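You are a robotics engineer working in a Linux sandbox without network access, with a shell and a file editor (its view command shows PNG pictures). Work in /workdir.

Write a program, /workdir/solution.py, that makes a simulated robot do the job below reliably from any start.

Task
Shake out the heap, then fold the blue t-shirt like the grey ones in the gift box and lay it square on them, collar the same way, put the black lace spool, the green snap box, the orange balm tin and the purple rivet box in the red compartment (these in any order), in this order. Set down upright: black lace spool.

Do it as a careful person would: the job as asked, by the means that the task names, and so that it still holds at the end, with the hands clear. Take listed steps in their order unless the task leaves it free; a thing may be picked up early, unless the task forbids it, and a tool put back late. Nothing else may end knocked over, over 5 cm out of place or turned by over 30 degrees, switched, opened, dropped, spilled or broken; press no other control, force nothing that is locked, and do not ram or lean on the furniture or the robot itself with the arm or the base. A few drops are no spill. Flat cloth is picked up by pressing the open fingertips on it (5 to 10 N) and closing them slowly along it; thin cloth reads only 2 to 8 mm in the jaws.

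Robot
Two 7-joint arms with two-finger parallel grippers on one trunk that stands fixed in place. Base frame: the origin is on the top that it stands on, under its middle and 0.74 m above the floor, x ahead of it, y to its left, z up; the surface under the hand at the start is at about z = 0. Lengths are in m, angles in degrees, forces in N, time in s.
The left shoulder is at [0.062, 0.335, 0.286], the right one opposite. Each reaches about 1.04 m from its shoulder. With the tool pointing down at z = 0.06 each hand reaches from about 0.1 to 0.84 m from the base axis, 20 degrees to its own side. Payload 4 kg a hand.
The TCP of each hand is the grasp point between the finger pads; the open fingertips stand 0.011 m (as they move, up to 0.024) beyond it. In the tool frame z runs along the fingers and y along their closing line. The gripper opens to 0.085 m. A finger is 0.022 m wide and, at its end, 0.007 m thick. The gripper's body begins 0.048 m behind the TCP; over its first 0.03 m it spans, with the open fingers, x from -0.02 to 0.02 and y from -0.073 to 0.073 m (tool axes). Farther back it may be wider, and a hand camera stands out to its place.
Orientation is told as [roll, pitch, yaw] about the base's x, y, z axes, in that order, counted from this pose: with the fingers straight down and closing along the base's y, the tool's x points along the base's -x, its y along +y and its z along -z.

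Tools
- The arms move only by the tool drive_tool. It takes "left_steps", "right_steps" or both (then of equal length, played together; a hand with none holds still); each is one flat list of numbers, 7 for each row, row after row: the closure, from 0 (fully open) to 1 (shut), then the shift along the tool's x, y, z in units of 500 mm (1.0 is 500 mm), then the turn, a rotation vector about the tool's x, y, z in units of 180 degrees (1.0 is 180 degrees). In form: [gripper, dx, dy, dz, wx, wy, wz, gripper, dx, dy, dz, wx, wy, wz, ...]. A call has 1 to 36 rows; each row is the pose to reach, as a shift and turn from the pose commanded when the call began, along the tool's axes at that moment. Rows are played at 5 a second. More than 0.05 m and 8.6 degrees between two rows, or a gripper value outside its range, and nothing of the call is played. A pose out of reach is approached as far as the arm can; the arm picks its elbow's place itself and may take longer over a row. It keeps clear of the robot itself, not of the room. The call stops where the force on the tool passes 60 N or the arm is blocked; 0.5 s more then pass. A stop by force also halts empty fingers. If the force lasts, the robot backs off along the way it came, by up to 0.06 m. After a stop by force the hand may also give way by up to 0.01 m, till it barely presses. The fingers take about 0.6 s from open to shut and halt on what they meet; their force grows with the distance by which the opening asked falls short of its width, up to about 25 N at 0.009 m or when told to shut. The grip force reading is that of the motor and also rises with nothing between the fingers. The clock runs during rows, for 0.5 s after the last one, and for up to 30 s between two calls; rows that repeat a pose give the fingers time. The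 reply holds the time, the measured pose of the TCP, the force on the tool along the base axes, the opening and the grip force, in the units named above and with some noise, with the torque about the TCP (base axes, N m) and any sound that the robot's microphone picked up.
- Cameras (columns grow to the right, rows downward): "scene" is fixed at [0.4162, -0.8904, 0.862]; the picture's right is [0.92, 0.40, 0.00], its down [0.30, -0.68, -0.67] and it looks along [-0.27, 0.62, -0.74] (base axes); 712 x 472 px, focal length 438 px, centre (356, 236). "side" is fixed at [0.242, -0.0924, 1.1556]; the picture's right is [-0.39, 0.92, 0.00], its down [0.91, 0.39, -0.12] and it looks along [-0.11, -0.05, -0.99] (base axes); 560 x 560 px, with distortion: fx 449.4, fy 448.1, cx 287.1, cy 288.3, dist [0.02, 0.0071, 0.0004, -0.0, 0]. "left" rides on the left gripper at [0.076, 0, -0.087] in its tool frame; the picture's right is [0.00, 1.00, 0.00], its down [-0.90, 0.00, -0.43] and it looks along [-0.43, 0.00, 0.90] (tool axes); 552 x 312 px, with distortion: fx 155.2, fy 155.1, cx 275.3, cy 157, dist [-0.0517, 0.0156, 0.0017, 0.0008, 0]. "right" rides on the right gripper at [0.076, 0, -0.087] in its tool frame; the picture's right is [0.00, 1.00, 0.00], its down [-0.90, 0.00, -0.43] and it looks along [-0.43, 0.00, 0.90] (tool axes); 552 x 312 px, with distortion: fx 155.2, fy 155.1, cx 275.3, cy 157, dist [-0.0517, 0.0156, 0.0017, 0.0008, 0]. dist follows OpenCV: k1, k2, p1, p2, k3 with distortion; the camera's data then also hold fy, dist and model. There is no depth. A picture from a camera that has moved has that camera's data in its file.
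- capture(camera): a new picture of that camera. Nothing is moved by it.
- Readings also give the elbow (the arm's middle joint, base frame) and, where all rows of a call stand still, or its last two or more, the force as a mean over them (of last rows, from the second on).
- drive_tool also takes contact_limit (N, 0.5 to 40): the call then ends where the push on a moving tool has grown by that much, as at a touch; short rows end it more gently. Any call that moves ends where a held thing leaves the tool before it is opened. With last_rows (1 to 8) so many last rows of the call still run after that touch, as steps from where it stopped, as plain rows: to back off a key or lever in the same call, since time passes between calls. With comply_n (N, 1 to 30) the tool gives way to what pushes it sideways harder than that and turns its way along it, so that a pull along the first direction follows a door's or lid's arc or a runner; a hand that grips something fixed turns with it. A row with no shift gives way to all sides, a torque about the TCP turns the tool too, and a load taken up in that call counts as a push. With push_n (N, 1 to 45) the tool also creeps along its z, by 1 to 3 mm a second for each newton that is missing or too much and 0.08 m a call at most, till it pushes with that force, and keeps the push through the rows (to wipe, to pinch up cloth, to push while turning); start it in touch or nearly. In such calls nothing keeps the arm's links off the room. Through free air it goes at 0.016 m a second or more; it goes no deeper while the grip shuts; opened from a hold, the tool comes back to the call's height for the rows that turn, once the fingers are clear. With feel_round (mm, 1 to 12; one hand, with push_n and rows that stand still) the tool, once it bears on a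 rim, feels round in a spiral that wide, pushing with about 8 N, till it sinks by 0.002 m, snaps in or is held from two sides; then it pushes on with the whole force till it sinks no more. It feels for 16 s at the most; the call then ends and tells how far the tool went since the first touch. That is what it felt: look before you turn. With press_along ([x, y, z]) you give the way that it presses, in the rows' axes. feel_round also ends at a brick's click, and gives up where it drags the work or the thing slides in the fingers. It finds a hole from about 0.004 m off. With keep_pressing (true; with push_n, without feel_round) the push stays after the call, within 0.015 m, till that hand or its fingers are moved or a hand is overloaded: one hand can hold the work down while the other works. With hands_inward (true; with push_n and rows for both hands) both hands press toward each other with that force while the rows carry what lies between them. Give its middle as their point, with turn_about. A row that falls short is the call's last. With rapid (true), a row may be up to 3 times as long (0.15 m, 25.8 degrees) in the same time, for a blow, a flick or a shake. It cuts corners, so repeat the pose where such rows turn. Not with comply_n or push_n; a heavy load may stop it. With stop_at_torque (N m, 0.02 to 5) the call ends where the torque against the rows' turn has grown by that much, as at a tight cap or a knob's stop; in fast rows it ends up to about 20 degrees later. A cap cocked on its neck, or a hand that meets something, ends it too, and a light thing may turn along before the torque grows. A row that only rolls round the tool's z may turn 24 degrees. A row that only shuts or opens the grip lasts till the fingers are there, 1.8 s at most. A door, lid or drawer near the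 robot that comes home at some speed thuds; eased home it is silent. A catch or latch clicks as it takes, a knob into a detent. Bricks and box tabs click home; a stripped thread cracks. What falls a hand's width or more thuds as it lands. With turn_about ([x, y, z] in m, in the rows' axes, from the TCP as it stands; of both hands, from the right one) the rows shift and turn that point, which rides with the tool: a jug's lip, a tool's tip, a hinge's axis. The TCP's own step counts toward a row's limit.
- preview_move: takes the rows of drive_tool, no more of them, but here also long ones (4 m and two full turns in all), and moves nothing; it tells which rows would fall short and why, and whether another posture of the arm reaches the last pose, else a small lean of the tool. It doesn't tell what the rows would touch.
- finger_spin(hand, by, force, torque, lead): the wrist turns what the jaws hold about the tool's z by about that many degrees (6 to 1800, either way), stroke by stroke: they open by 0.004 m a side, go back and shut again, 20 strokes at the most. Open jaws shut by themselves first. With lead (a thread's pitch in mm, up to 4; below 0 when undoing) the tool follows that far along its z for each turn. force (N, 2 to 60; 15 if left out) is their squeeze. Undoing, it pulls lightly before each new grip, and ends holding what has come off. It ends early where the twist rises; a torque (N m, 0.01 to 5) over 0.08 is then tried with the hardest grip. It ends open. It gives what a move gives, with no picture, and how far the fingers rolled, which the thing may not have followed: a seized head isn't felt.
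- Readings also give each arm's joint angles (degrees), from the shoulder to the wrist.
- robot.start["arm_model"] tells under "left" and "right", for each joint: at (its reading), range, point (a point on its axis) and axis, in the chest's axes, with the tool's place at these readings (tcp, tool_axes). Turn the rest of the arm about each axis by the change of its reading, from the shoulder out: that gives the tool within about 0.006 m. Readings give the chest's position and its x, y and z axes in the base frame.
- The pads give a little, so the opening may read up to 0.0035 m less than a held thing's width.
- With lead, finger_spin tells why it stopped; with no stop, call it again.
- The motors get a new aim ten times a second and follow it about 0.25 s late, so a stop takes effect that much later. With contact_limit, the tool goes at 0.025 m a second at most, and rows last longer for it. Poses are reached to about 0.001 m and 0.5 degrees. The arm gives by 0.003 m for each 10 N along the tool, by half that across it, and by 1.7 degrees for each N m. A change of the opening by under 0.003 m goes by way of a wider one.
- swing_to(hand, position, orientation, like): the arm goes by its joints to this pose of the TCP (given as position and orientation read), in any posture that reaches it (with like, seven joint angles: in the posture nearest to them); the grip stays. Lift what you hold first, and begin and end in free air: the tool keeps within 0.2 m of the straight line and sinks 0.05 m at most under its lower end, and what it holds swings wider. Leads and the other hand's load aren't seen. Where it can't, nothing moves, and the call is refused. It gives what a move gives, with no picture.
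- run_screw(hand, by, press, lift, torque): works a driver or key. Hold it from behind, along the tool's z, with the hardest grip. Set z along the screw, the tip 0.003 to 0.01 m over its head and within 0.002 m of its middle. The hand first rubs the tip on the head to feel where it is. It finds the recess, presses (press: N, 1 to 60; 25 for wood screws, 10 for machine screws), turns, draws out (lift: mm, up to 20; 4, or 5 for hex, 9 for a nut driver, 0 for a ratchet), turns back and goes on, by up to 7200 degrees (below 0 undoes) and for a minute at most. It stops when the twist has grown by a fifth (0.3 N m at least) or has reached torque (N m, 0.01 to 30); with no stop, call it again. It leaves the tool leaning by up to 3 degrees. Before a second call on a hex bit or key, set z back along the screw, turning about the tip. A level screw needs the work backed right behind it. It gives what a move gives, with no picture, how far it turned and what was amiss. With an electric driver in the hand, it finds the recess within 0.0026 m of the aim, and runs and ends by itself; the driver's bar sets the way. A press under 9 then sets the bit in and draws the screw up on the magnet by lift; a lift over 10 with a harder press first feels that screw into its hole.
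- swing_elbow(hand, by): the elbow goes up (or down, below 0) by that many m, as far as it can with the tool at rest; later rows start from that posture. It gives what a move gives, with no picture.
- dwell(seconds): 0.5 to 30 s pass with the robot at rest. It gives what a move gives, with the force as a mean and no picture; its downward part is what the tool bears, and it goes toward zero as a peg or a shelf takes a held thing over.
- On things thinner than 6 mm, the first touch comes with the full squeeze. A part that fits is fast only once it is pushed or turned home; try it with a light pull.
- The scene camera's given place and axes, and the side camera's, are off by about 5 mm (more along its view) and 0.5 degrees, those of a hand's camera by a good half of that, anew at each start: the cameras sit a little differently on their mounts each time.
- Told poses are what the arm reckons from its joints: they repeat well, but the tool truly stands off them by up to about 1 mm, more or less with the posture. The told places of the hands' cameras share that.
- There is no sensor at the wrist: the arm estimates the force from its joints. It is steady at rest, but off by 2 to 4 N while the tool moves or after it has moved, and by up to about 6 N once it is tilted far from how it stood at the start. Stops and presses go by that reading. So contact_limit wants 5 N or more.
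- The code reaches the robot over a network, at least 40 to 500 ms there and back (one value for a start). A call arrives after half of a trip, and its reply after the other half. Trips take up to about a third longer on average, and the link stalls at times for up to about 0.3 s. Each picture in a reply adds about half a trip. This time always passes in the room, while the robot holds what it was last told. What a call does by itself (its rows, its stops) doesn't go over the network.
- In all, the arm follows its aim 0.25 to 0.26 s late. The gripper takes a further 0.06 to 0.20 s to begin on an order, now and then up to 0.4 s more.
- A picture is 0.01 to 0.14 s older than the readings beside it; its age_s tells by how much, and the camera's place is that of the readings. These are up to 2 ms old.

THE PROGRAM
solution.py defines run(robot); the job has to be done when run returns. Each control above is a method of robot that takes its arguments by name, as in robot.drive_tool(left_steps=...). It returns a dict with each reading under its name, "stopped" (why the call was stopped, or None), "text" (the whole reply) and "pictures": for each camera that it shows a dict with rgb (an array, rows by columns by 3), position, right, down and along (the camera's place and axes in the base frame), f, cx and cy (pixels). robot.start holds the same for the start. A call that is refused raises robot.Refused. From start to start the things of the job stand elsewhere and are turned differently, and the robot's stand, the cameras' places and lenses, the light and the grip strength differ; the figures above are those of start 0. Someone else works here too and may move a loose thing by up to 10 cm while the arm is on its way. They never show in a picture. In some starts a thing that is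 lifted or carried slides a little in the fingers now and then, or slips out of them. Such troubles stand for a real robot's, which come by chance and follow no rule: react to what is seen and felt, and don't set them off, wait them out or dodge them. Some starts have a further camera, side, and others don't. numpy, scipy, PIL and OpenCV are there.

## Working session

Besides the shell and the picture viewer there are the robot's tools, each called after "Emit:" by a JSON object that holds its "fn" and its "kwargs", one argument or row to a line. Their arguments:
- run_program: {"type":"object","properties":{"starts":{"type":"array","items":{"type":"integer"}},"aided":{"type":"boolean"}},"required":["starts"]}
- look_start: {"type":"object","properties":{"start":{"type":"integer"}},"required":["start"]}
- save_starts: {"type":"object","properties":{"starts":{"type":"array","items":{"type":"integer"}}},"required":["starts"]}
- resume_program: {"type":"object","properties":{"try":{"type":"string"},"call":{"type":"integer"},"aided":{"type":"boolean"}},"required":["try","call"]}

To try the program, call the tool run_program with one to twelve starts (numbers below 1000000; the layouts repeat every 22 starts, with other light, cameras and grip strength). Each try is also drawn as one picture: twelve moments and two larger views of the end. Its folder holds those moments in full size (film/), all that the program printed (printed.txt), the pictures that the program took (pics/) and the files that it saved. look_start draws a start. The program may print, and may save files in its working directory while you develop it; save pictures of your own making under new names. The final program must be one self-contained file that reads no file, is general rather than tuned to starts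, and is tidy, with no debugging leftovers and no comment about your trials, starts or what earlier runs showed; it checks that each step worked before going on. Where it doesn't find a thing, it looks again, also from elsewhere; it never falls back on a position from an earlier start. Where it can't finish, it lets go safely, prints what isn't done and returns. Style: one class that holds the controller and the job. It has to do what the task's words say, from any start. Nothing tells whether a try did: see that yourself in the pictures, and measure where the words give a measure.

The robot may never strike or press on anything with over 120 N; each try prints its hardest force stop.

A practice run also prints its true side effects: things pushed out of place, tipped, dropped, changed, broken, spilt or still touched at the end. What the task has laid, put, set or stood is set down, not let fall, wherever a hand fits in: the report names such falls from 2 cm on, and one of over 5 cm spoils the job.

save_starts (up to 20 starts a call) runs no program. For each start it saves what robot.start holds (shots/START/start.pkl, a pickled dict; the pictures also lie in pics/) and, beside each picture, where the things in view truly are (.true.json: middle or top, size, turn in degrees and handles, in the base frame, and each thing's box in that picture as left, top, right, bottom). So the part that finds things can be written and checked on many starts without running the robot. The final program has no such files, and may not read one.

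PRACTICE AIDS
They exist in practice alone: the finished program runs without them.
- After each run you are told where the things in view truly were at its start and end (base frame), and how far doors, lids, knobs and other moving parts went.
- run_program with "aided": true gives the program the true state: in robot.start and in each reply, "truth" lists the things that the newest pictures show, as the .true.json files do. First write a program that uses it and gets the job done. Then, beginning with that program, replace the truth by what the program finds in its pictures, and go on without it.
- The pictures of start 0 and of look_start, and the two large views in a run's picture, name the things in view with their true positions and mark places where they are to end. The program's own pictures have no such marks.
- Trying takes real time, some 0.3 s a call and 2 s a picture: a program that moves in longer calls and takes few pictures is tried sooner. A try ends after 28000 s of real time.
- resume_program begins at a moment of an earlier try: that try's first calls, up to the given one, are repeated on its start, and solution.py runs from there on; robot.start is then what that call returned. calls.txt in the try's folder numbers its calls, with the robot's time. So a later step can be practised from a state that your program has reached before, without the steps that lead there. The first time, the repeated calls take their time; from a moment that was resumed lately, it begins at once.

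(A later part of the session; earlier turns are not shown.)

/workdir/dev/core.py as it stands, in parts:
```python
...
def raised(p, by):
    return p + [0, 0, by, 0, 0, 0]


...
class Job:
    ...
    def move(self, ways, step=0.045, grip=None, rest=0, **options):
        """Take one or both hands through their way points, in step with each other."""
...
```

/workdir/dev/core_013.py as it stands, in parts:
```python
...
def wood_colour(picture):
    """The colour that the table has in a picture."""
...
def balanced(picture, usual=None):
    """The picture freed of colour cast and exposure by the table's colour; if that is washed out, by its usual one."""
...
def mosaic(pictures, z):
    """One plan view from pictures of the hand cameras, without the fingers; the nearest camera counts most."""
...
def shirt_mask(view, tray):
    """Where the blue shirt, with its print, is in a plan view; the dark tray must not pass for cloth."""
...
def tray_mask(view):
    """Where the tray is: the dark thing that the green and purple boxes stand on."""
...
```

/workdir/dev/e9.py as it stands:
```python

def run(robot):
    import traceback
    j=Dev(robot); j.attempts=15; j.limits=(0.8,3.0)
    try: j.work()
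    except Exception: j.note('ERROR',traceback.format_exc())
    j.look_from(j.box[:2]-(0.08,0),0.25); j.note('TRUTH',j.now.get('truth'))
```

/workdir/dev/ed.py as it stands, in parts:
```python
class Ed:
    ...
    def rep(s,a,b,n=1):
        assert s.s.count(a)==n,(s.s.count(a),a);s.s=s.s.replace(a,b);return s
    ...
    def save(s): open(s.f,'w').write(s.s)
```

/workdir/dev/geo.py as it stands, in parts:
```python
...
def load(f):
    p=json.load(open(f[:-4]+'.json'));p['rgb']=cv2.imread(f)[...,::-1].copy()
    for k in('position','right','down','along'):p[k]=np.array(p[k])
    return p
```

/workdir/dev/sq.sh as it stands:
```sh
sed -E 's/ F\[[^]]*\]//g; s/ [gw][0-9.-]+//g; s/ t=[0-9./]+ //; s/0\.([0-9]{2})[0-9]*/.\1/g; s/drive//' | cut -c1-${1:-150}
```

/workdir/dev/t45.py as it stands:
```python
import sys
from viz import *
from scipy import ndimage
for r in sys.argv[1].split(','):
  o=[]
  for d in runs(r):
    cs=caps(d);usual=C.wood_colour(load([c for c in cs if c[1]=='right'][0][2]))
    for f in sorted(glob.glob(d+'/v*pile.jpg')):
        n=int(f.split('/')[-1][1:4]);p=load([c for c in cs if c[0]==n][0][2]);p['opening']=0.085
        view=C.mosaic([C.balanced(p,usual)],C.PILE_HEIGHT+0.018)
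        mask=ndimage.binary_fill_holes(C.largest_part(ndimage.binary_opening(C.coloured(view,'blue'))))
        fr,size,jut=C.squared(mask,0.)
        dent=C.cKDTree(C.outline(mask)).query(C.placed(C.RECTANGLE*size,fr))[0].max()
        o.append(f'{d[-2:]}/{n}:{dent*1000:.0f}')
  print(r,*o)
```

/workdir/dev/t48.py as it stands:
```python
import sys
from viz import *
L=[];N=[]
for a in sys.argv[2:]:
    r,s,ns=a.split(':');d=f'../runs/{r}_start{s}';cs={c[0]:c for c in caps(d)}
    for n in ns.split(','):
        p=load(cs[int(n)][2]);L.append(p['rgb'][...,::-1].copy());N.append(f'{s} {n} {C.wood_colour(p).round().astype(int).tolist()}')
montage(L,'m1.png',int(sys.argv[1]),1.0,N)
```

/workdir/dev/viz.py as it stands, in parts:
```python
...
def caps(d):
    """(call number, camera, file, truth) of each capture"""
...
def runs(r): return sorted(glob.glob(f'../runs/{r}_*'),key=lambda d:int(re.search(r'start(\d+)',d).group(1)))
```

```bash
cd /workdir/dev; sed -n 1,360p job.py
```

```text
    # ------------------------------------------------------------------ looking

    def look_from(self, xy, z, heading=0.0):
        """A picture from the right hand, with its camera about over a place."""
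        xy = np.asarray(xy) - 0.076 * direction(heading)
        if self.aim["left"][1] < 0.3:
            self.move({"left": self.rest("left")})
        if abs(xy[1] - self.aim["right"][1]) > 0.4 or self.wrist_turned_over("right"):
            self.move({"right": self.reach("right", (0.44, -0.3), 0.22, 0.0)}, grip=0.0)
            self.untwist("right")
        poses = self.pinch_poses({"right": (xy, heading)}, (0,), 0.0, z)[1]
        self.move(poses or {"right": self.reach("right", xy, z, heading)}, grip=0.0)
        return self.picture("right")

    def overview(self, z):
        """Raise both hands over the free part of the table and take a plan view."""
        self.travel({"left": self.reach("left", (0.44, 0.02), 0.4, 0.0),
                     "right": self.reach("right", (0.34, -0.27), 0.42, 0.0)}, grip=0.0)
        for hand in HANDS:
            self.untwist(hand)
        return mosaic([self.picture(h) for h in HANDS], z)

    def survey(self, z=0.004):
        """A plan view of the table and the shirt in it."""
        view = self.overview(z)
        for place in LOOKOUTS:
            mask = shirt_mask(view, self.tray)
            if mask.sum() * CELL ** 2 > 0.004:
                return view, mask
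            view = mosaic([self.look_from(np.add(place, (0.1, 0)), 0.3)], z)
        raise Trouble("the blue t-shirt is not to be seen")

    def find_box(self, pile_in_view=False):
        """Measure the red compartment, and the pile of grey shirts behind it unless that is covered."""
        for place in [(0.24, -0.57) if self.box is None else self.box[:2] - (0.04, 0), *LOOKOUTS[::-1]]:
            for _ in range(3):
                picture = self.look_from(place, 0.34)
                found = find_compartment(picture)
                if found is None:
                    break
                box, self.box_size = found
                place = box[:2] - (0.04, 0)
                if np.linalg.norm(picture["position"][:2] - place) < 0.05:
                    if pile_in_view:
                        self.box, (self.pile, self.pile_size) = box, find_pile(picture, box)
                    self.box_is_at(box)
                    self.note('BOX', self.box, self.box_size, self.pile, self.pile_size)
                    return
        raise Trouble("the red compartment is not to be seen")

    def box_is_at(self, box):
        """Note a new place of the compartment; the pile goes with it, and the free room changes."""
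        self.pile = np.array([*placed(local(self.pile[:2], self.box), box), self.pile[2] + box[2] - self.box[2]])
        self.box = box
        self.room = CELL * ndimage.distance_transform_edt(~(self.tray | hull_mask(self.box_walls())))

    def box_walls(self):
        """Points along the walls of the gift box and of its compartment."""
        compartment = RECTANGLE * (self.box_size + 0.004)
        whole = compartment.copy()
        whole[1:3, 0] = 2 * local(self.pile[:2], self.box)[0] + compartment[0, 0]
        return placed(np.vstack([along_edges(whole, 0.005), along_edges(compartment, 0.005)]), self.box)

    def look_around(self):
        """Bring the arms into their working posture and find the tray and the gift box."""
        self.swing("left", self.reach("left", (0.44, 0.1), 0.4, 0.0))
        self.swing("right", self.reach("right", (0.35, -0.27), 0.42, 0.0))
        self.tray = tray_mask(self.overview(0.008))
        self.note('TRAY', MAP_XY[self.tray].min(0), MAP_XY[self.tray].max(0))
        self.find_box(pile_in_view=True)
        self.home = self.box

    # ------------------------------------------------------------------ taking hold of cloth

    def rest(self, hand):
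        return self.reach(hand, (0.42, {"left": 0.33, "right": -0.5}[hand]), 0.4, 0.0)

    def grasps(self, hand, xy, heading, turns, closure, z):
        """Poses with both fingertips level at a place, as (cost, pose); the more upright, the cheaper."""
        choices = []
        for turn, lean in itertools.product(turns, range(-35, 36, 5)):
            p = by_tips(pose(xy, z, heading + turn, lean * direction(heading + turn)), closure)
            if abs(p[3] - self.azimuth(hand, xy)) < 160 and self.at_ease(hand, p):
                choices.append((abs(near(turn, 0, 180)) / 3 + abs(turn) / 90 + abs(lean) + lean ** 2 / 100, p))
        return choices

    def tilts(self, hand, tips, way, best, least, away=(0.0, 0.0)):
        """Poses for the fingertips, tilted along a way by as near to the best angle as the arm allows, with costs."""
        choices = []
        for tilt, aside in itertools.product(range(best, least - 1, -5), range(-30, 31, 10)):
            p = by_tips(tilted(tilted(tips, aside * turned(way, 90)), tilt * way))
            if self.at_ease(hand, p) and self.at_ease(hand, p + pose(away, 0.02, 0)):
                choices.append((best - tilt + abs(aside) / 2 + aside ** 2 / 40, p))
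        return choices

    def pinch_poses(self, spots, turns=range(-90, 91, 15), closure=0.55, z=0.0):
        """The best poses for pinching at spots given as (place, heading) for each hand: (cost, poses)."""
        return self.easiest({h: self.grasps(h, *spot, turns, closure, z) for h, spot in spots.items()})

    def pinch(self, poses, closure=0.55, sweep=(0.0, 0.0), thickness=0.004):
        """Press the open fingertips on the cloth and close them along it; tell whether every hand has cloth."""
        self.travel({h: raised(p, 0.1) for h, p in poses.items()}, grip=closure)
        self.move({h: raised(p, thickness + 0.02) for h, p in poses.items()})
        if any(np.linalg.norm(self.aim[h][:2] - p[:2]) > 0.01 or self.aim[h][2] > p[2] + 0.05 for h, p in poses.items()):
            self.note('NOT THERE')
            return False
        self.move({h: raised(p, thickness) for h, p in poses.items()}, step=0.01)
        self.play({h: [(self.aim[h] + share * pose(sweep, 0, 0), closure + share * (1 - closure))
                       for share in (0, 0, 0, 0.25, 0.5, 0.75, 1, 1)] for h in poses}, push_n=7)
        self.note('pinched', [self.width(h) for h in poses])
        return self.holds(poses)

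    def pinch_edge(self, poses, inward, bite, thickness):
        """Pinch with one finger this far inside an edge and the other beside the cloth; the poses are on the edge."""
        opening, way = bite + 0.009, direction(inward)
        tilt = math.degrees((thickness - 0.004) / 2 / opening)
        shift = bite - opening / 2 - tip_length(1.0) * math.radians(tilt)
        return self.pinch({h: tilted(p + pose(shift * way, 0, 0), tilt * way) for h, p in poses.items()},
                          closure_for(opening), opening / 2 * way, thickness)

    def holds(self, hands):
        return all(0.0008 < self.width(h) < 0.025 for h in hands)

    def shake(self, hands, depth):
        self.play({h: [(raised(self.aim[h], -dz), 1.0) for dz in (depth, depth, 0, 0) * 2] for h in hands}, rapid=True)

    def release(self, hands, closure=0.4, away=(0.0, 0.0), rise=0.09):
        """Open the fingers, draw them off the cloth and raise them."""
        way = [(0, 0), (0, 0), (0.3, 0.002), (0.65, 0.005), (1, 0.012), (1, rise)]
        self.move({h: [self.aim[h] + pose(share * np.asarray(away), dz, 0) for share, dz in way] for h in hands}, grip=closure)

    def put_down(self):
        """Lower whatever cloth the hands still hold on the free part of the table, and let go."""
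        shut = [h for h in HANDS if self.grip[h] == 1]
        holding = [h for h in shut if self.holds([h])]
        if len(holding) == 1 and (self.aim[holding[0]][2] > 0.2 or self.aim[holding[0]][1] < -0.45):
            hand = holding[0]
            ways = {h: [raised(self.aim[h], max(0.3 - self.aim[h][2], 0)), self.rest(h), self.rest(h)] for h in HANDS}
            ways[hand][1:] = [self.reach(hand, (0.48, y), z, self.aim[hand][3]) for y, z in ((-0.2, 0.45), (0.15, 0.05))]
            self.move(ways)
        elif holding:
            self.move({h: self.reach(h, self.aim[h][:2], min(0.05, self.aim[h][2]), self.aim[h][3], self.aim[h][4:])
                       for h in holding})
        if shut:
            self.release(shut)

    @contextlib.contextmanager
    def carefully(self):
        """Try a step; if it fails, say why and set down whatever is held."""
        try:
            yield
        except (Trouble, self.robot.Refused) as reason:
            self.note('TROUBLE', reason)
            print(f"A step failed: {reason}")
            with contextlib.suppress(Trouble, self.robot.Refused):
                if self.grip["right"] == 1 and self.width("right") > 0.025:
                    self.move({"right": raised(self.aim["right"], -self.aim["right"][2])}, contact_limit=8)
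                self.put_down()

    # ------------------------------------------------------------------ shaking out

    def pair(self, middle, z, turn, span, headings):
        """Both hands level, this far apart, the left one at the bearing turn from the right one."""
        return self.reach_both({h: (middle + SIDE[h] * span / 2 * direction(turn), z, headings[h]) for h in HANDS})

    def pair_now(self):
        left, right = self.aim["left"][:2], self.aim["right"][:2]
        return (left + right) / 2, near(bearing(left - right), 90), np.linalg.norm(left - right)

    def move_pair(self, stages, **options):
        return self.move({h: [stage[h] for stage in stages] for h in HANDS}, **options)

    def trail(self, spot, closing):
        """Lift the shirt by one spot, shake it and draw it out along the table; give its far end."""
        poses = self.pinch_poses({"right": (spot, self.heading_for("right", spot, closing))})[1]
        if poses is None:
            return None
        self.move({"left": self.rest("left")})
        if not self.pinch(poses):
            return None
        top = self.reach("right", (0.46, -0.02), 0.66, -20.0, 45 * direction(38))
        self.move({"right": [raised(self.aim["right"], 0.06),
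                             self.reach("right", self.aim["right"][:2], 0.22, self.aim["right"][3]), top]})
        if self.holds(["right"]):
            self.shake(["right"], 0.12)
        if not self.holds(["right"]):
            return None
        self.move({"right": [self.reach("right", (0.5, 0.1), 0.62, -20.0, 50 * direction(45)),
                             self.reach("right", (0.52, -0.5), 0.1, -90.0),
                             self.reach("right", (0.52, -0.68), 0.045, -90.0)],
                   "left": [self.rest("left"), *[self.reach("left", (0.43, y), 0.38, 0.0) for y in (0.0, -0.12)]]})
        view = mosaic([self.picture("left")], 0.005)
        mask = shirt_mask(view, self.tray) & (self.room > 0.03)
        if not (mask.any() and self.holds(["right"])):
            return None
        held = self.aim["right"][:2]
        end = corner(mask, lambda p: np.linalg.norm(p - held, axis=1))
        self.show("trail", view, mask, [end, held])
        self.note("length", np.linalg.norm(end - held))
        return end

    def spread(self, headings, turn, widest, length, start, end):
        """Lift the shirt held in both hands, stretch and shake it, and draw it flat from start to end."""
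        middle, turn_now, span = self.pair_now()
        span = min(span, widest) - 0.02
        before = {h: self.aim[h][3] for h in HANDS}
        above, top = np.array([0.43, -0.05]), np.clip(length + 0.09, 0.48, 0.54)
        stages = []
        for rise, share in ((0.1, 0), (0.4, 0), (0.7, 0.1), (0.9, 0.25), (1, 0.5), (1, 0.75), (1, 1)):
            stages.append(self.pair(middle + rise * (above - middle), 0.03 + rise * (top - 0.03),
                                    turn_now + share * (turn - turn_now), span,
                                    {h: before[h] + share * (headings[h] - before[h]) for h in HANDS}))
        if self.move_pair(stages) or not self.holds(HANDS):
            return False
        apart = pose((widest + 0.02 - span) / 2 * direction(turn), 0, 0)
        taut = self.move({h: self.aim[h] + SIDE[h] * apart for h in HANDS}, contact_limit=6)
        span = self.pair_now()[2] - 0.012
        self.note('span', span, widest, bool(taut))
        self.move_pair([self.pair(above, top, turn, span, headings)])
        self.shake(HANDS, 0.07)
        if not self.holds(HANDS):
            return False
        way = [(0.3, top), (0, length + 0.025), (0.2, length - 0.05), (0.55, 0.55 * length), (0.92, 0.07), (1, 0.034)]
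        stages = [self.pair(start + share * (end - start), z, turn, span, headings) for share, z in way]
        if self.move_pair(stages[:1]) or self.move_pair(stages[1:]) or not self.holds(HANDS):
            return False
        self.release(HANDS, away=0.02 * unit(end - start))
        return True

    def spread_by_ends(self, mask, away, tries):
        """Find two far-apart ends of the crumpled shirt and spread it between them."""
        spot = corner(mask, lambda p: p @ direction(away) - (at(self.room, p) < 0.04))
        closing = bearing(spot - MAP_XY[mask].mean(0)) + 90
        for left_over in reversed(range(tries)):
            spot, closing = self.trail(spot, closing), 0.0
            if spot is None:
                return
            if np.linalg.norm(spot - self.aim["right"][:2]) > 0.44 or not left_over:
                break
            self.release(["right"])
        poses = self.pinch_poses({"left": (spot, -90.0)})[1]
        if poses and self.pinch(poses):
            self.spread(dict.fromkeys(HANDS, -90.0), 90.0, 0.54, 0.35, np.array([0.2, -0.1]), np.array([0.59, -0.1]))

    def plan_spread(self, picks, lie, turn_over):
        """How to spread the shirt by two spots, each given in the pattern and on the table.

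        Gives the poses for the pinch, the arguments of spread and the way the shirt will lie; None if out of reach.
        """
        if at(self.room, [place for _, place in picks]).min() < 0.028:
            return None
        plans = []
        for right, left in (picks, picks[::-1]):
            a, b = right[0], left[0]
            normal, offset = crease_between(a, b)
            span, line = np.linalg.norm(b - a), near(bearing(left[1] - right[1]), 90)
            by_hem = max(a[0], b[0]) < HEM_SPOT[0] + 0.02
            if span < 0.37:
                end = placed(HEM_SPOT * [1, 0], FLAT) if by_hem or span > 0.31 else np.array([0.49, 0.23])
                start, drawn, turn = np.array([min(0.575 - span / 2, 0.47), -0.435]), 90.0, 0.0
                cloth = on_table(CLOTH, np.array([*-turned((a + b) / 2, drawn - normal), drawn - normal, normal, offset]))
                while end[1] > 0.11 and at(self.tray, cloth + end + (-0.02, 0.02)).any():
                    end = end - (0, 0.02)
            else:
                start, end, drawn, turn = np.array([0.2, -0.1]), np.array([0.6, -0.1]), 0.0, 90.0
            turns_over = abs(near(bearing(b - a) + drawn - normal - turn, 0)) > 90
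            wanted, headings = {}, {}
            for hand, (point, place) in zip(HANDS, (left, right)):
                grain = near(bearing(on_table(point + 0.001 * (b - a), lie) - on_table(point, lie)), line)
                easy = (self.azimuth(hand, place) + self.azimuth(hand, (start + end) / 2) + grain - turn) / 2
                wanted[hand] = place, near(grain, easy, 180)
                headings[hand] = wanted[hand][1] + turn - grain
            cost, poses = self.pinch_poses(wanted) if abs(line - 85) < 125 else (0, None)
            if poses:
                length = offset - (PATTERN @ direction(normal)).min()
                result = np.array([*(end - turned((a + b) / 2, drawn - normal)), drawn - normal, normal, offset + by_hem])
                cost += abs(turn - line) / 10 + (500 if by_hem else 30) * (turns_over != turn_over)
                plans.append((cost, poses, (headings, turn, span, length, start, end), result))
        return min(plans, key=lambda plan: plan[0])[1:] if plans else None

    def open_out(self):
        """Shake the shirt out and spread it until it lies flat, face down, ready to be folded.

        Where spreading it by the hem does not make it smooth, it is stretched by the shoulders in between.
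        """
        expected, misses, rejected = None, 0, 0
        for attempt in range(self.attempts):
            view, mask = self.survey()
            openness = mask.sum() * CELL ** 2 / area(PATTERN)
            pairs, lie, front_up = [], FLAT, False
            if openness > 0.35:
                misfit, lie = fit_lie(mask, expected)
                front_up = face_up(view, mask, lie)
                hem, missing = hem_corners(mask, lie)
                self.note('STATE', attempt, 'misfit', misfit, 'open', openness, 'up', front_up, 'missing', missing, lie)
                in_place = abs(near(lie[2] - FLAT[2], 0)) < 10 and np.linalg.norm(lie[:2] - FLAT[:2]) < 0.045 and not front_up
                if in_place and missing < 0.035 and openness > max(0.95 - 0.02 * rejected, 0.89):
                    frame, shoulders_off = middle_line(mask, lie)
                    self.note('MIDDLE', frame, shoulders_off)
                    if shoulders_off < 0.005 + 0.001 * rejected:
                        self.show('flat', view, mask, [], layers(frame))
                        return mask, frame
                rejected += in_place
                if in_place and rejected % 3 == 2:
                    pairs = good_pairs([spot for spot in free_edges(mask, lie) if spot[0][0] > 0], lie)
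                elif misfit < 0.23:
                    pairs = [hem] * int(missing < 0.07) + good_pairs(free_edges(mask, lie), lie)
            plan = next(filter(None, (self.plan_spread(picks, lie, front_up) for picks in pairs[misses // 2:])), None)
            self.show('state', view, mask, [p[:2] for p in plan[0].values()] if plan else [], layers(lie))
            expected = None
            if not plan:
                away = bearing((0.4, 0.05) - MAP_XY[mask].mean(0)) + (0, 50, -50)[attempt % 3]
                self.spread_by_ends(mask, away, 2 if openness < 0.35 else 1)
            elif self.pinch(plan[0]) and self.spread(*plan[1]):
                expected = plan[2]
            misses = misses + 1 if plan and expected is None else 0
            self.put_down()
        raise Trouble("the shirt could not be spread flat")

    # ------------------------------------------------------------------ folding

    def fold(self, edges, inward, thickness, bite):
        """Lay an edge over a crease. It is taken at one or two entries of (place, distance from the crease)."""
        way, plans, turns = direction(inward), [], (-180, 0, 180)
        for hands in (HANDS, HANDS[::-1]) if len(edges) == 2 else (["right"],):
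            spots, distances = {}, {}
            for hand in sorted(hands):
                place, distance = edges[hands.index(hand)]
                heading = self.heading_for(hand, place, inward)
                while distance > bite and not self.grasps(hand, place, heading, turns, 0.55, 0.0):
                    place, distance = place + 0.005 * way, distance - 0.005
                spots[hand], distances[hand] = (place, heading), distance
            cost, poses = self.pinch_poses(spots, turns)
            plans.append((cost - 1000 * sum(distances.values()), poses, spots, distances))
        _, poses, spots, distances = min(plans, key=lambda plan: plan[0])
        if poses is None:
            self.note('NO FOLD POSES', edges)
            return
        goals = {h: pose(spots[h][0] + (2 * distances[h] - bite) * way, 0.012 + 2 * thickness, p[3]) for h, p in poses.items()}
        ends = self.easiest({h: self.tilts(h, goal, -way, FOLD_TILT, -45, 0.03 * way) for h, goal in goals.items()})[1]
        if len(poses) == 1:
            self.move({"left": self.rest("left")})
        if ends and self.pinch_edge(poses, inward, bite, thickness):
            arcs = {h: [raised(self.aim[h] + (1 - math.cos(t)) / 2 * (ends[h] - self.aim[h]),
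                               0.75 * (distances[h] - bite + 0.005) * math.sin(t)) for t in np.linspace(0, math.pi, 13)[1:]]
                    for h in poses}
            if not self.move(arcs, step=0.03):
                self.release(poses, 0.77, 0.03 * way)
        self.put_down()

    def fold_side(self, mask, frame, side):
        """Fold one side in by hem and shoulder, further at the hem; then lay its sleeve across the back."""
        def crease(u):
            return self.pile_size[1] / 2 - NARROWER - TAPER * (SHOULDER[0] - u)

        for _ in range(4):
            cloth = local(MAP_XY[mask], frame) * [1, side]
            along = np.arange(extent(cloth, 0, 0.07, 0.02)[0] + 0.022, 0.2, 0.004)
            beyond = np.array([extent(cloth, 1, u)[1] for u in along]) - crease(along)
```

```bash
cd /workdir/dev; sed -n 361,709p job.py
```

```text
            body, flap = np.percentile(beyond[along < 0], 70), SHOULDER[1] - crease(SHOULDER[0])
            self.note('SIDE', side, (1000 * beyond[::6]).astype(int))
            tip = np.argmax(ndimage.uniform_filter1d(beyond, 5) - (along < -0.02))
            if body > 0.032:
                hem, shoulder = beyond[:3].min(), min(flap, np.interp(SHOULDER[0], along, beyond))
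                picks, way = [(u, out, out) for u, out in ((along[0], hem), (SHOULDER[0], shoulder)) if out > 0.032], (0, -1)
            elif beyond[tip] > max(body, 0) + 0.014:
                out = max(beyond[tip], body + BITE + 0.004)
                distance = min(out + flap - 0.008, (out + SLEEVE_TIP[1] - 0.012 - crease(along[tip])) / 2)
                picks, way = [(along[tip], out, distance)], ((SLEEVE_TIP[0] - along[tip]) / 2, -2 * distance)
            else:
                picks = []
            if not picks:
                break
            edges = [(placed([u, side * (crease(u) + out)], frame), distance) for u, out, distance in picks]
            self.fold(edges, frame[2] + side * bearing(way), 0.004, BITE)
            view, mask = self.survey(0.006)
            self.show('side', view, mask, [e[0] for e in edges], [placed([(u, s * crease(u)) for u, s in ((-0.255, 1), (0.22, 1), (0.22, -1), (-0.255, -1))], frame)])
        return mask

    def fold_in_half(self, mask, frame):
        """Lay the hem just short of the shoulders."""
        for _ in range(3):
            cloth = local(MAP_XY[mask], frame)
            hem, collar = cloth[:, 0].min(), cloth[:, 0].max()
            if collar - hem < 0.38:
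                break
            edges = []
            for side, short, border in zip((-1, 1), (0.009, 0.013), extent(cloth, 1, hem + 0.03, 0.01)):
                u = extent(cloth, 0, border - side * 0.015, 0.008)[0]
                edges.append((placed([u, border - side * 0.017], frame), (collar - short - u) / 2))
            self.fold(edges, frame[2], 0.008, BITE + 0.003)
            view, mask = self.survey(0.014)
            self.show('half', view, mask, [e[0] for e in edges])
        return mask

    def fold_shirt(self):
        """Shake the shirt out, fold both sides in and then fold it in half; give its outline."""
        mask, frame = self.open_out()
        for side in (1, -1):
            mask = self.fold_side(mask, frame, side)
        return self.fold_in_half(mask, frame)

    # ------------------------------------------------------------------ laying on the pile

    def slide_box(self, goal, pile_in_view=False, opening=0.036):
        """Take the gift box by its front wall and slide it along the table until its compartment is at the goal."""
        for shift in (0.004, 0.009, -0.001, 0.012, 0.004):
            self.find_box(pile_in_view)
            if np.linalg.norm(self.box[:2] - goal[:2]) < 0.02 and abs(self.box[2] - goal[2]) < 6:
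                return
            grasp, end = (by_tips(pose(placed([self.box_size[0] / 2 + shift, 0], box), 0.013, box[2] - 90))
                          for box in (self.box, goal))
            self.move({"right": [raised(grasp, 0.12), raised(grasp, 0.035)]}, grip=closure_for(opening))
            if not self.move({"right": grasp}, contact_limit=10):
                self.jaws(["right"], 0.85, 1.0)
                if self.holds(["right"]) and not self.move({"right": end}, step=0.015):
                    self.box_is_at(goal)
            self.snap('scene')
            self.let_go(min(opening, 0.025))
        raise Trouble("the gift box could not be slid along the table")

    def carry_to_pile(self, mask, bite, all_layers):
        """Take the folded shirt by its fold in both hands and lay it face up on the pile; tell whether it got there."""
        frame, size, _ = squared(mask, FLAT[2])
        cloth, span, length, turn = local(MAP_XY[mask], frame), size[1] - 0.044, size[0] - bite, frame[2] + 180

        def tips(hand, middle, z, turn):
            outward = SIDE[hand] * direction(turn + 90)
            return pose(middle + span / 2 * outward, z, turn - 90, -{"left": 27, "right": 13}[hand] * outward)

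        def station(middle, z, turn, tilt):
            return self.easiest({h: self.tilts(h, tips(h, middle, z, turn), direction(turn), tilt, -40) for h in HANDS}, 0.03)[1]

        edges = {h: placed([extent(cloth, 0, -SIDE[h] * span / 2, 0.008)[0], 0], frame) for h in HANDS}
        stages = [station(edges["left"] + shift * direction(frame[2]), z, turn, 0) for shift, z in ((0.045, 0.08), (0.12, 0.23))]
        lifted, end, aim = edges["left"] + 0.14 * direction(frame[2]), bite - size[0] / 2, self.pile - SETTLING
        start = placed([end + length + 0.03, 0], aim)
        stages += [station(lifted + share * (start - lifted), length + 0.075, turn + share * (aim[2] - turn), round(20 * share))
                   for share in np.linspace(0, 1, 6)]
        stages += [station(placed([end + u, 0], aim), PILE_HEIGHT + z, aim[2], 20)
                   for u, z in ((length - 0.03, length - 0.04), (0.5 * length, 0.5 * length), (0.03, 0.045), (0, 0.02))]
        self.note('CARRY', [s and [np.round(p[4:]).tolist() for p in s.values()] for s in stages])
        poses = {h: by_tips(tips(h, edges[h], 0.004, turn), 0.55) for h in HANDS}
        if not all(stages) or not self.pinch_edge(poses, frame[2], bite, 0.014):
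            return False
        if all_layers and min(map(self.width, HANDS)) < 0.0056:
            return False
        for part in (stages[:3], stages[3:8]):
            if self.move_pair(part, step=0.03) or not self.holds(HANDS):
                return False
            self.snap('scene')
        self.move_pair(stages[8:], step=0.02)
        self.snap('scene')
        self.release(HANDS, 0.65, -0.012 * direction(self.pile[2]), 0.055)
        self.move({"left": [raised(stages[-3]["left"], 0.04), self.reach("left", (0.36, -0.2), 0.25, -60.0), self.rest("left")]})
        return True

    def untidiness(self, mask, turn):
        """How far the outline of the folded shirt is from that of the grey ones; up to 1 is neat."""
        frame, size, jut = squared(mask, turn)
        missing_corner = cKDTree(outline(mask)).query(placed(RECTANGLE * size, frame))[0].max()
        return max(*np.abs(size - self.pile_size) / 0.024, jut / 0.015, missing_corner / 0.036)

    def judge_pile(self):
        """How far the shirt on the pile is from neat and square on it; up to 1 is neat."""
        view = mosaic([self.look_from(placed([0.04, 0], self.pile), 0.3)], PILE_HEIGHT + 0.025)
        mask = ndimage.binary_fill_holes(largest_part(ndimage.binary_opening(coloured(view, "blue"))))
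        if not mask.any():
            return math.inf
        frame, size, jut = squared(mask, self.pile[2])
        edges_off = np.abs(local(placed(RECTANGLE * size, frame), self.pile) - RECTANGLE * self.pile_size).max()
        self.show('pile', view, mask, [], [placed(RECTANGLE * self.pile_size, self.pile)])
        self.snap('scene')
        self.note('PILE', local(frame[:2], self.pile), frame[2] - self.pile[2], size, jut, 'edges', edges_off, 'collar', collar_offset(view, mask, frame))
        return max(self.untidiness(mask, self.pile[2]), edges_off / 0.024, collar_offset(view, mask, frame) / 0.024)

    def lay_on_pile(self, mask):
        """Lay the folded shirt on the pile; tell whether it got there."""
        for hand in HANDS:
            self.untwist(hand)
        for attempt in range(3):
            if self.carry_to_pile(mask, 0.033 + 0.005 * attempt, attempt == 0):
                return True
            self.put_down()
            mask = self.survey(0.014)[1]
            if self.untidiness(mask, FLAT[2]) > 1.5 or (self.room[mask] == 0).any():
                break
        return False

    def take_off_box(self):
        """Draw the shirt back on to the free part of the table, if any of it lies on the gift box."""
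        for _ in range(3):
            view = mosaic([self.look_from(self.box[:2], 0.34)], PILE_HEIGHT)
            cloth = ndimage.distance_transform_edt(coloured(view, "blue") & (self.room < 0.02))
            if cloth.max() * CELL < 0.008:
                return
            spot = cell_places(np.unravel_index(np.argmax(cloth), MAP_SHAPE))
            poses = self.pinch_poses({"right": (spot, 0.0)}, z=PILE_HEIGHT)[1]
            if poses:
                self.pinch(poses, thickness=0.012)
            self.put_down()

    def pack_shirt(self):
        """Shake out, fold and lay the shirt; begin again where the outcome is not neat. Give how neat it is.

        Both hands reach the pile only when the gift box is drawn forward; it is then slid back to its place.
        """
        for limit in self.limits:
            fault = math.inf
            with self.carefully():
                mask = self.fold_shirt()
                self.note('FOLDED', *squared(mask, FLAT[2]), self.untidiness(mask, FLAT[2]))
                if self.untidiness(mask, FLAT[2]) > limit + 0.3:
                    continue
                self.slide_box(BOX_AT_HAND, pile_in_view=True)
                if self.lay_on_pile(mask):
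                    fault = self.judge_pile()
            self.note('NEAT', fault)
            if fault > limit:
                self.take_off_box()
            self.slide_box(self.home)
            if fault <= limit:
                return fault
        raise Trouble("the shirt could not be folded neatly")

    # ------------------------------------------------------------------ small things

    def floor_at(self, xy):
        if (np.abs(local(xy, self.pile)) < self.pile_size / 2).all():
            return PILE_HEIGHT + 0.015
        return 0.004 if at(self.room, xy) == 0 else 0.0

    def spot(self, picture, name):
        """Note how a thing stands, if the picture shows it; tell whether it does."""
        stand = find_thing(picture, name, self.floor_at, self.stands.get(name))
        self.note('SPOT', name, stand)
        if stand is not None:
            self.stands[name] = stand
        return stand is not None

    def locate(self, name):
        """Look for a thing, first where it was last known to be and then from other places."""
        views = [(self.stands[name][:2], *view) for view in ((0.14, 0.22), (0.08, 0.13), (0.19, 0.2)) if name in self.stands]
        for (x, y), ahead, z in views + [(place, 0.12, 0.22) for place in LOOKOUTS]:
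            picture = self.look_from((np.clip(x + ahead, 0.25, 0.64), min(y, 0.15)), z)
            for other in THINGS.keys() - self.stands.keys() - {name}:
                self.spot(picture, other)
            if self.spot(picture, name):
                return
        raise Trouble(f"the {name} is not to be seen")

    def obstacles(self, name):
        """Points on the walls of the box and round the other things."""
        others = [np.vstack([points[:, :2] for points, _ in solid(other, stand, 0.0)]).astype(np.float32)
                  for other, stand in self.stands.items() if other != name]
        return np.vstack([self.box_walls()] + [along_edges(cv2.convexHull(points)[:, 0], 0.005) for points in others])

    def grasp_for(self, name):
        """How to take a thing: the pose, the opening, and by how much the hand is to tip it up."""
        stand = self.stands[name]
        place, floor, obstacles = stand[:2], self.floor_at(stand[:2]), self.obstacles(name)
        if name == SPOOL and stand[3]:
            heading = near(stand[2] + 180 if stand[3] == 90 else -90, self.azimuth("right", place))
            p = pose(place, floor + 0.023, heading, 50 * direction(heading))
            p[:3] -= 0.008 * tool_axes(p)[:, 2]
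            in_the_way = inside(local(obstacles, [*place, heading]), (-0.13, 0.04, -0.08, 0.08)).any()
            if abs(heading) < 140 and self.at_ease("right", p) and at(self.room, place) > 0.05 and not in_the_way:
                return p, 0.075, 90
        body = np.vstack([points[:, :2] for points, _ in solid(name, stand, floor)])
        headings = stand[2] % 90 + np.arange(-180, 180, 90) if "box" in name or stand[3] == 90 else range(-90, 91, 15)
        choices = []
        for heading in headings:
            along, across = np.abs(local(obstacles, [*place, heading])).T
            width = np.ptp(body @ direction(heading + 90))
            for spare in (0.075 - width, 0.016, 0.009):
                room = np.maximum(along - 0.011, across - (width + spare) / 2 - 0.008).min()
                penalty = abs(heading) / 2 + 20000 * max(0.004 - room, 0) - 1000 * spare
                choices += [(cost + penalty, p, width + spare)
                            for cost, p in self.grasps("right", place, heading, (0,), 0.5, floor + 0.011)]
        if not choices:
            raise Trouble(f"the {name} is out of reach")
        _, p, opening = min(choices, key=lambda choice: choice[0])
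        p[:2] = place - 0.012 * tool_axes(p)[:2, 2]
        return p, opening, 0

    def look_closely(self, name):
        """Look at a thing from close by until it is seen twice alike; tell whether it is still there.

        The top of a lying spool and the body of an upturned one show only from aside.
        """
        stand = self.stands[name]
        if name == SPOOL and stand[3] == 90 and at(self.room, stand[:2]) > 0.05:
            end_on = stand[:2] + 0.13 * direction(near(stand[2], bearing(FREE_PLACE + (0.05, 0) - stand[:2]), 180))
            self.spot(self.look_from(end_on + (0.03, 0), 0.1), name)
        for _ in range(4):
            before, (grasp, _, tip) = self.stands[name], self.grasp_for(name)
            aside = 0.08 if tip and before[3] == 180 else 0.0
            self.move({"right": grasp + pose(-aside * direction(grasp[3]), 0.07, 0)}, grip=0.1)
            if not self.spot(self.picture("right"), name):
                return False
            stand = self.stands[name]
            stand[2] = near(stand[2], before[2], 180)
            if np.linalg.norm(stand[:2] - before[:2]) < 0.007 and stand[3] == before[3]:
                break
        return True

    def take(self, name):
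        """Grip a thing; give by how much it is to be tipped, or None at a miss."""
        grasp, opening, tip = self.grasp_for(name)
        self.move({"right": raised(grasp, 0.045)}, grip=closure_for(opening))
        self.move({"right": grasp}, contact_limit=8)
        if self.aim["right"][2] < grasp[2] + 0.008:
            self.jaws(["right"], closure_for(min(opening, 0.056)), 1.0)
            self.note('item width', self.width('right'))
            if 0.028 < self.width("right") < 0.053:
                return tip
        self.let_go(opening)
        return None

    def let_go(self, opening):
        self.jaws(["right"], *[closure_for(opening)] * 2)
        self.move({"right": raised(self.aim["right"], 0.09)})

    def set_down(self, goal):
        """Lower the thing in the hand until it stands; tell whether it got down to about the goal."""
        self.move({"right": raised(goal, 0.03)}, step=0.02)
        for limit in (6, 9):
            if self.aim["right"][2] > goal[2] + 0.006:
                self.move({"right": raised(goal, -0.006)}, contact_limit=limit)
        return self.aim["right"][2] < goal[2] + 0.02

    def carry(self, name, tip):
        """Take the thing in the hand low over the table to its place; a spool that is not yet upright, to a free one."""
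        stand, grasp = self.stands[name], self.aim["right"]
        middle = solid(name, stand, self.floor_at(stand[:2]))[0][0].mean(0)
        held = tool_axes(grasp).T @ (middle - grasp[:3])
        lean = grasp[4:] @ direction(grasp[3]) - tip

        def goal_at(place, heading):
            self.stands[name] = np.array([*place, stand[2] + heading - grasp[3], stand[3] - tip])
            p = pose(place, solid(name, self.stands[name], self.floor_at(place))[0][0].mean(0)[2], heading, lean * direction(heading))
            return p - [*tool_axes(p) @ held, 0, 0, 0]

        if name == SPOOL and stand[3] != tip:
            goal = goal_at(FREE_PLACE, -90.0 if tip else near(grasp[3] + 90 - stand[2], 0, 180))
        else:
            goal = goal_at(placed([0, SLOTS[name]], self.box), self.box[2])
        out = np.array([FREE_PLACE[0], min(grasp[1], 0.06)])
        blocked = cKDTree(self.obstacles(name)).query(np.linspace(middle[:2], out, 40)[1:])[0].min() < 0.04
        rise = 0.06 if blocked else 0.025
        before = pose((max(FREE_PLACE[0], goal[0]), goal[1]), goal[2] + 0.025, goal[3], goal[4:])
        way = [raised(grasp, rise), pose(out, grasp[2] + rise, grasp[3], grasp[4:]), before, raised(before, 0.02), raised(goal, 0.045)]
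        if tip:
            way.insert(2, pose(FREE_PLACE, before[2] + 0.01, goal[3], goal[4:]))
        if self.move({"right": way}) or self.width("right") < 0.02 or not self.set_down(goal):
            if self.width("right") < 0.02:
                self.stands[name][:2] = self.aim["right"][:2]
                self.move({"right": raised(self.aim["right"], 0.09)})
                return
            goal = goal_at(FREE_PLACE, goal[3])
            self.move({"right": [raised(self.aim["right"], 0.03), raised(before, 0.04), raised(goal, 0.05)]})
            self.set_down(goal)
        self.let_go(self.width("right") + 0.009)
        self.find_box()

    def in_compartment(self, name, slack):
        stand = self.stands[name]
        across, along = local(stand[:2], self.box)
        return abs(across) < 0.022 and abs(along) < 0.11 and abs(along - SLOTS[name]) < slack and not (name == SPOOL and stand[3])

    def stow(self, name, slack):
        """Put a thing in the red compartment, within this slack of its slot, and see that it is there."""
        for _ in range(8):
            self.locate(name)
            if self.in_compartment(name, slack) or self.look_closely(name):
                if self.in_compartment(name, slack):
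                    return
                tip = self.take(name)
                if tip is not None:
                    self.carry(name, tip)
        self.locate(name)
        if not self.in_compartment(name, math.inf):
            raise Trouble(f"the {name} could not be put in the compartment")

    def pack_things(self):
        """Put all things in the compartment, then see that each still stands there and that the box is in its place."""
        self.move({"left": self.rest("left") + pose((0.08, 0), 0, 0)})
        for slack in (0.012, math.inf):
            for name in THINGS:
                self.done[name] = False
                with self.carefully():
                    self.stow(name, slack)
                    self.done[name] = True
            with self.carefully():
                self.slide_box(self.home, opening=0.018)

    # ------------------------------------------------------------------ the whole job

    def work(self):
        with self.carefully():
            self.look_around()
            self.done[SHIRT] = self.pack_shirt() <= 1
            self.pack_things()
        with self.carefully():
            self.travel({h: self.rest(h) for h in HANDS}, grip=0.0)
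        for name, done in self.done.items():
            if not done:
                print(f"Not done: the {name} is not packed as asked.")
```

```bash
cd /workdir/dev; cat ed.py; python3 - <<'E'
from ed import Ed
e=Ed('job.py')
e.rep('''        self.move({"right": raised(goal, 0.03)}, step=0.02)
        for limit in (6, 9):
            if self.aim["right"][2] > goal[2] + 0.006:
                self.move({"right": raised(goal, -0.006)}, contact_limit=limit)
        return self.aim["right"][2] < goal[2] + 0.02
''','''        self.move({"right": raised(goal, 0.035)}, step=0.02)
        self.move({"right": raised(goal, -0.006)}, contact_limit=6)
        return self.aim["right"][2] < goal[2] + 0.015
''')
e.save()
E
cat stops.py | head -30; (time python3 t49.py 013,014 'purple|orange|green') 2>&1 | tail -20 | sh sq.sh
```

```text
class Ed:
    def __init__(s,f): s.f=f;s.s=open(f).read()
    def rep(s,a,b,n=1):
        assert s.s.count(a)==n,(s.s.count(a),a);s.s=s.s.replace(a,b);return s
    def cut(s,a,b,new=''):
        assert s.s.count(a)==1,(s.s.count(a),a);i=s.s.index(a);j=s.s.index(b,i) if b else len(s.s);s.s=s.s[:i]+new+s.s[j:];return s
    def save(s): open(s.f,'w').write(s.s)
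import sys,re,numpy as np
sys.path.insert(0,'/workdir');import solution as S
from viz import runs
for d in runs(sys.argv[1]):
    for l in open(d+'/log.txt'):
        if 'STOP' in l and 'as much as was asked' not in l:
            h=re.search(r'\((\w+) hand\)',l);h=h.group(1)[0] if h else re.search(r'\| (\w) ',l).group(1)
            m=re.search(r'\| %s \[(.*?)\] \[(.*?)\]'%h,l);p=np.array((m.group(1)+' '+m.group(2)).split(),float)
            R=S.tool_axes(p);w=p[:3]-0.31*R[:,2]
            if len(sys.argv)>2 and p[2]>0.5: print(w.round(3).tolist(),end=' ');continue
            print('\n',d.split('_')[-1],l.split()[0],h,p.round(3).tolist(),'wrist',w.round(2),'cam',(p[:3]+R@[0.1,0,-0.09]).round(2),'body %.3f'%(p[0]-0.05*R[0,2]+0.06*abs(R[0,1])),l.split('STOP')[1][12:90],end='')
320 old None 14 new None 4
013 64 294 p .24,-.67,0 .24,-.67,0
013 64 298 g .26,-.57,0 .25,-.56,0
none: 13-67/300o 13-67/302o 13-67/304o 13-67/311o

real	1m54.302s
user	3m2.182s
sys	0m14.391s
```

```bash
cd /workdir/dev; cat t49.py; python3 t48.py 2 013:67:300,302,304,311
```

```text
import sys,time,pickle
from viz import *
from multiprocessing import Pool
def one(d):
    cs={c[0]:c for c in caps(d)};usual=C.wood_colour(load([c for c in cs.values() if c[1]=='right'][0][2]));out=[];n=0;box=None;last={}
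    for l in open(d+'/log.txt'):
        m=re.match(r'#(\d+) cap right',l)
        if m: n=int(m.group(1))
        m=re.match(r'(LOCATE|CLOSE|SPOT) (\w+ \w+ \w+) (.*)',l)
        if m:
            old=eval(m.group(3));name=m.group(2)
            if not re.search(sys.argv[2],name): continue
            p=load(cs[n][2]);p['opening']=0.08
            new=C.find_thing(C.balanced(p,usual),name,lambda xy:0.0 if xy[0]>0.38 else 0.004,last.get(name))
            if new is not None: last[name]=new
            out.append((d[8:11],d[-2:],n,m.group(1)[0],name[:6],old,new))
    return out
with Pool(2) as P: R=sum(P.map(one,sum((runs(r) for r in sys.argv[1].split(',')),[])),[])
print(len(R),'old None',sum(r[5] is None for r in R),'new None',sum(r[6] is None for r in R))
f=lambda s:None if s is None else f'{s[0]:.3f},{s[1]:.3f},{s[3]:.0f}'
for r in R:
    o,n=r[5:]
    if o is None and n is not None and n[3]==0 and 0.25<n[0]<0.35 and n[1]<-0.44: continue
    if (o is None)!=(n is None) or o is not None and (np.linalg.norm(n[:2]-o[:2])>0.004 or n[3]!=o[3]): print(*r[:3],r[4][0],f(o),f(n))
print('none:',*[f'{r[0][1:]}-{r[1]}/{r[2]}{r[4][0]}' for r in R if r[6] is None])
```

View /workdir/dev/m1.png

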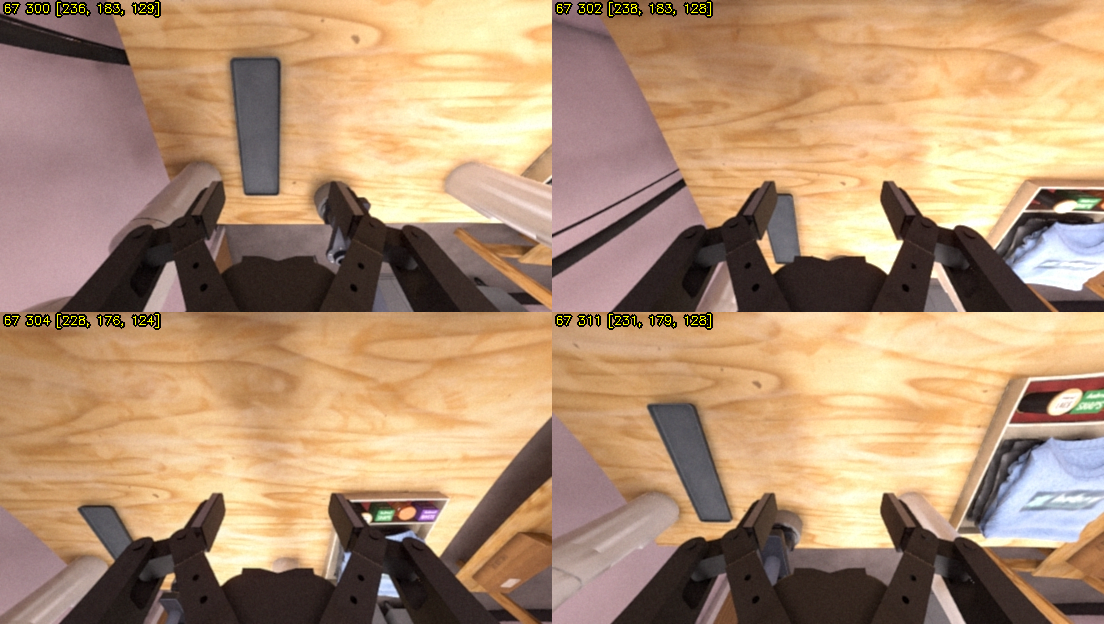

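```bash
cd /workdir/dev; sed -i 's/j.limits=(0.8,3.0)/j.limits=(0.8,0.9,1.0,3.0)/' e9.py; sh mk.sh e9.py; (time python3 t45.py 013) 2>&1 | tail -24 | sh sq.sh; cat t37.py; cat sm.sh; cat viz.py
```

```text
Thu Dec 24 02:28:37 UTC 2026
013 58/255:23 59/165:15 59/352:24 60/198:12 61/168:12 62/166:26 62/374:16 63/223:15 64/185:21 65/234:32 65/400:21 66/162:15 67/196:16 72/234:13 73/197

real	0m3.299s
user	0m3.319s
sys	0m.26s
import sys;sys.argv=['x','']
exec(open('t6.py').read())
for d in ([0,0,0],[0.025,-0.02,5],[-0.015,-0.02,-4]):
  lie=S.FLAT+[*d,0,0];print(lie)
  for s in (1,-1):
    j=fresh();sl=S.filled([S.placed(np.array([[.17,.05],[.097,.155],[.01,.1],[.03,.05]])*[1,s],lie)])>0
    Q=[rect(lie,-0.255,0.22)|sl,rect(lie,-0.255,0.22)]
    def sv(z): j.picture=lambda h:None;S.mosaic=lambda *a:None;j.overview(0);return None,Q.pop(0)
    j.survey=sv;orl=j.release
    def rl(h,*a): print('   rel',{k:j.aim[k].round(2).tolist() for k in h});orl(h,*a)
    j.release=rl;j.note=lambda *a:None;j.fold_side(S.filled(S.layers(lie))>0,lie,s)
for hl,hr in ((0,0),(-180,0),(0,-180)):
    j=fresh();j.swing('left',j.reach('left',(0.58,0.08),0.02,hl*0.8));j.swing('right',j.reach('right',(0.28,0.08),0.02,hr*0.5));j.jaws(S.HANDS,1.0)
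    o=f.drive_tool
    def dt(**a): print(len(a['left_steps'])//7,end=' ');return o(**a)
    f.drive_tool=dt;print(j.spread({'left':hl,'right':hr},0.,0.304,0.457,np.array([0.423,-0.435]),np.array([0.43,0.077])));f.drive_tool=o
for d in $(ls -d ../runs/$1_* | sort -V); do echo "${d##*start}: $(grep -c '^STATE' $d/log.txt)st $(grep -hE '^(VARIANT|FOLDED|PILE|NEAT|NOT THERE|NO FOLD|REFUSED|TROUBLE|ERROR)' $d/log.txt | sed -E 's/FOLDED \[[^]]*\]/F/; s/VARIANT//' | tr -d ' ' | sed 's/0\././g' | tr '\n' ' ' | cut -c1-420)"; done
import core as C, numpy as np, cv2, re, glob
from geo import load
from montage import montage
def draw(view,mask=None,points=(),lines=(),crop=(0.1,0.72,-0.5,0.3),truth=()):
    im = cv2.resize(np.clip(view[..., ::-1], 0, 255).astype(np.uint8), None, fx=2, fy=2, interpolation=cv2.INTER_CUBIC)
    px = lambda p: ((np.asarray(p)[..., :2] - C.MAP_ORIGIN) / C.CELL * 2 + 0.5)[..., ::-1].round().astype(np.int32)
    if mask is not None:
        cs, _ = cv2.findContours(cv2.resize(mask.astype(np.uint8), None, fx=2, fy=2, interpolation=cv2.INTER_NEAREST), cv2.RETR_LIST, cv2.CHAIN_APPROX_NONE)
        cv2.drawContours(im, cs, -1, (255, 255, 255), 1)
    for i,l in enumerate(lines): cv2.polylines(im, [px(l)], True, [(0, 255, 0),(0,200,255),(255,0,255)][i%3], 2)
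    for i, p in enumerate(points): cv2.circle(im, tuple(int(v) for v in px(p)), 7, [(0, 0, 255), (0, 255, 255), (255, 0, 255), (0, 255, 0)][i % 4], -1)
    for n,p in zip('HHSSN',truth): cv2.putText(im,n,tuple(int(v) for v in px(p)+[-8,8]),0,0.8,(0,0,0),2)
    im=im[::-1,::-1];x0,x1,y0,y1=crop
    return im[int((0.72-x1)*1000):int((0.72-x0)*1000),int((0.42-y1)*1000):int((0.42-y0)*1000)].copy()
def caps(d):
    """(call number, camera, file, truth) of each capture"""
    files=[f for f in sorted(glob.glob(d+'/pics/*.png')) if not f.split('/')[-1].startswith('000')]
    out=[]
    L=[l for l in open(d+'/log.txt') if re.match(r'#\d+ cap',l)]
    for l,f in zip(L,files[-len(L):]):
        v=[float(x) for x in re.findall(r'-?\d+\.\d+',l)]
        out.append((int(l.split()[0][1:]),l.split()[2],f,np.reshape(v[:15],(-1,3))))
    return out
def runs(r): return sorted(glob.glob(f'../runs/{r}_*'),key=lambda d:int(re.search(r'start(\d+)',d).group(1)))
```

```bash
cd /workdir/dev; cat > t52.py <<'E'
import sys
from viz import *
import core_013 as O
from multiprocessing import Pool
def one(d):
    cs=caps(d);out=[];st={}
    prs=[(a,b) for a,b in zip(cs,cs[1:]) if a[1]=='left' and b[1]=='right' and b[0]==a[0]+1]
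    for k,(a,b) in enumerate(prs[::2]):
        P=[{**load(c[2]),'opening':0.085} for c in (a,b)];ms=[]
        for M in (O,C):
            if k==0: st[M]=[M.wood_colour(p) for p in P]
            B=[M.balanced(p,u) for p,u in zip(P,st[M][:2])]
            if k==0: st[M].append(M.tray_mask(M.mosaic(B,0.008)))
            ms.append(M.shirt_mask(M.mosaic(B,0.004),st[M][2]))
        iou=(ms[0]&ms[1]).sum()/max((ms[0]|ms[1]).sum(),1)
        if iou<0.97: out.append(f'{d[-2:]}/{b[0]}:{iou:.2f}({ms[0].sum()},{ms[1].sum()})')
    return out
with Pool(2) as P: print(*sum(P.map(one,runs(sys.argv[1])),[]))
E
time python3 t52.py 013; python3 t6.py i 3 2>&1 | tail -5 | sh sq.sh; python3 t6.py c 2>&1 | tail -3 | sh sq.sh
```

```text
   carry orange 0 [0.2, .18, .04, 0.0, 0.0, 0.0] [ .28 -.57  5.    0.  ]
   carry green  0 [.13, .18, .04, 0.0, -10.0, 0.0] [ .27 -.51  5.    0.  ]
   carry black  0 [0.2, 0.1, .03, 10.0, 0.0, 0.0] [  .45  -0.2  -90.    90.  ]
   carry black  90 [.45, -.21, .03, 90.0, 0.0, 50.0] [   .27   -.46 -175.      0.  ]
  time 117.400000000001
[ .52 -.54 -5.  ] [0, 0, 0, 0, 0] True 1.1
[ .52 -.54 -5.  ] [.03, .03, 6, 0, 0] True 1.1
[ .52 -.54 -5.  ] [-.03, -.03, -6, 0, 0] True 1.1
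real	0m29.377s
user	0m46.736s
sys	0m8.501s
```

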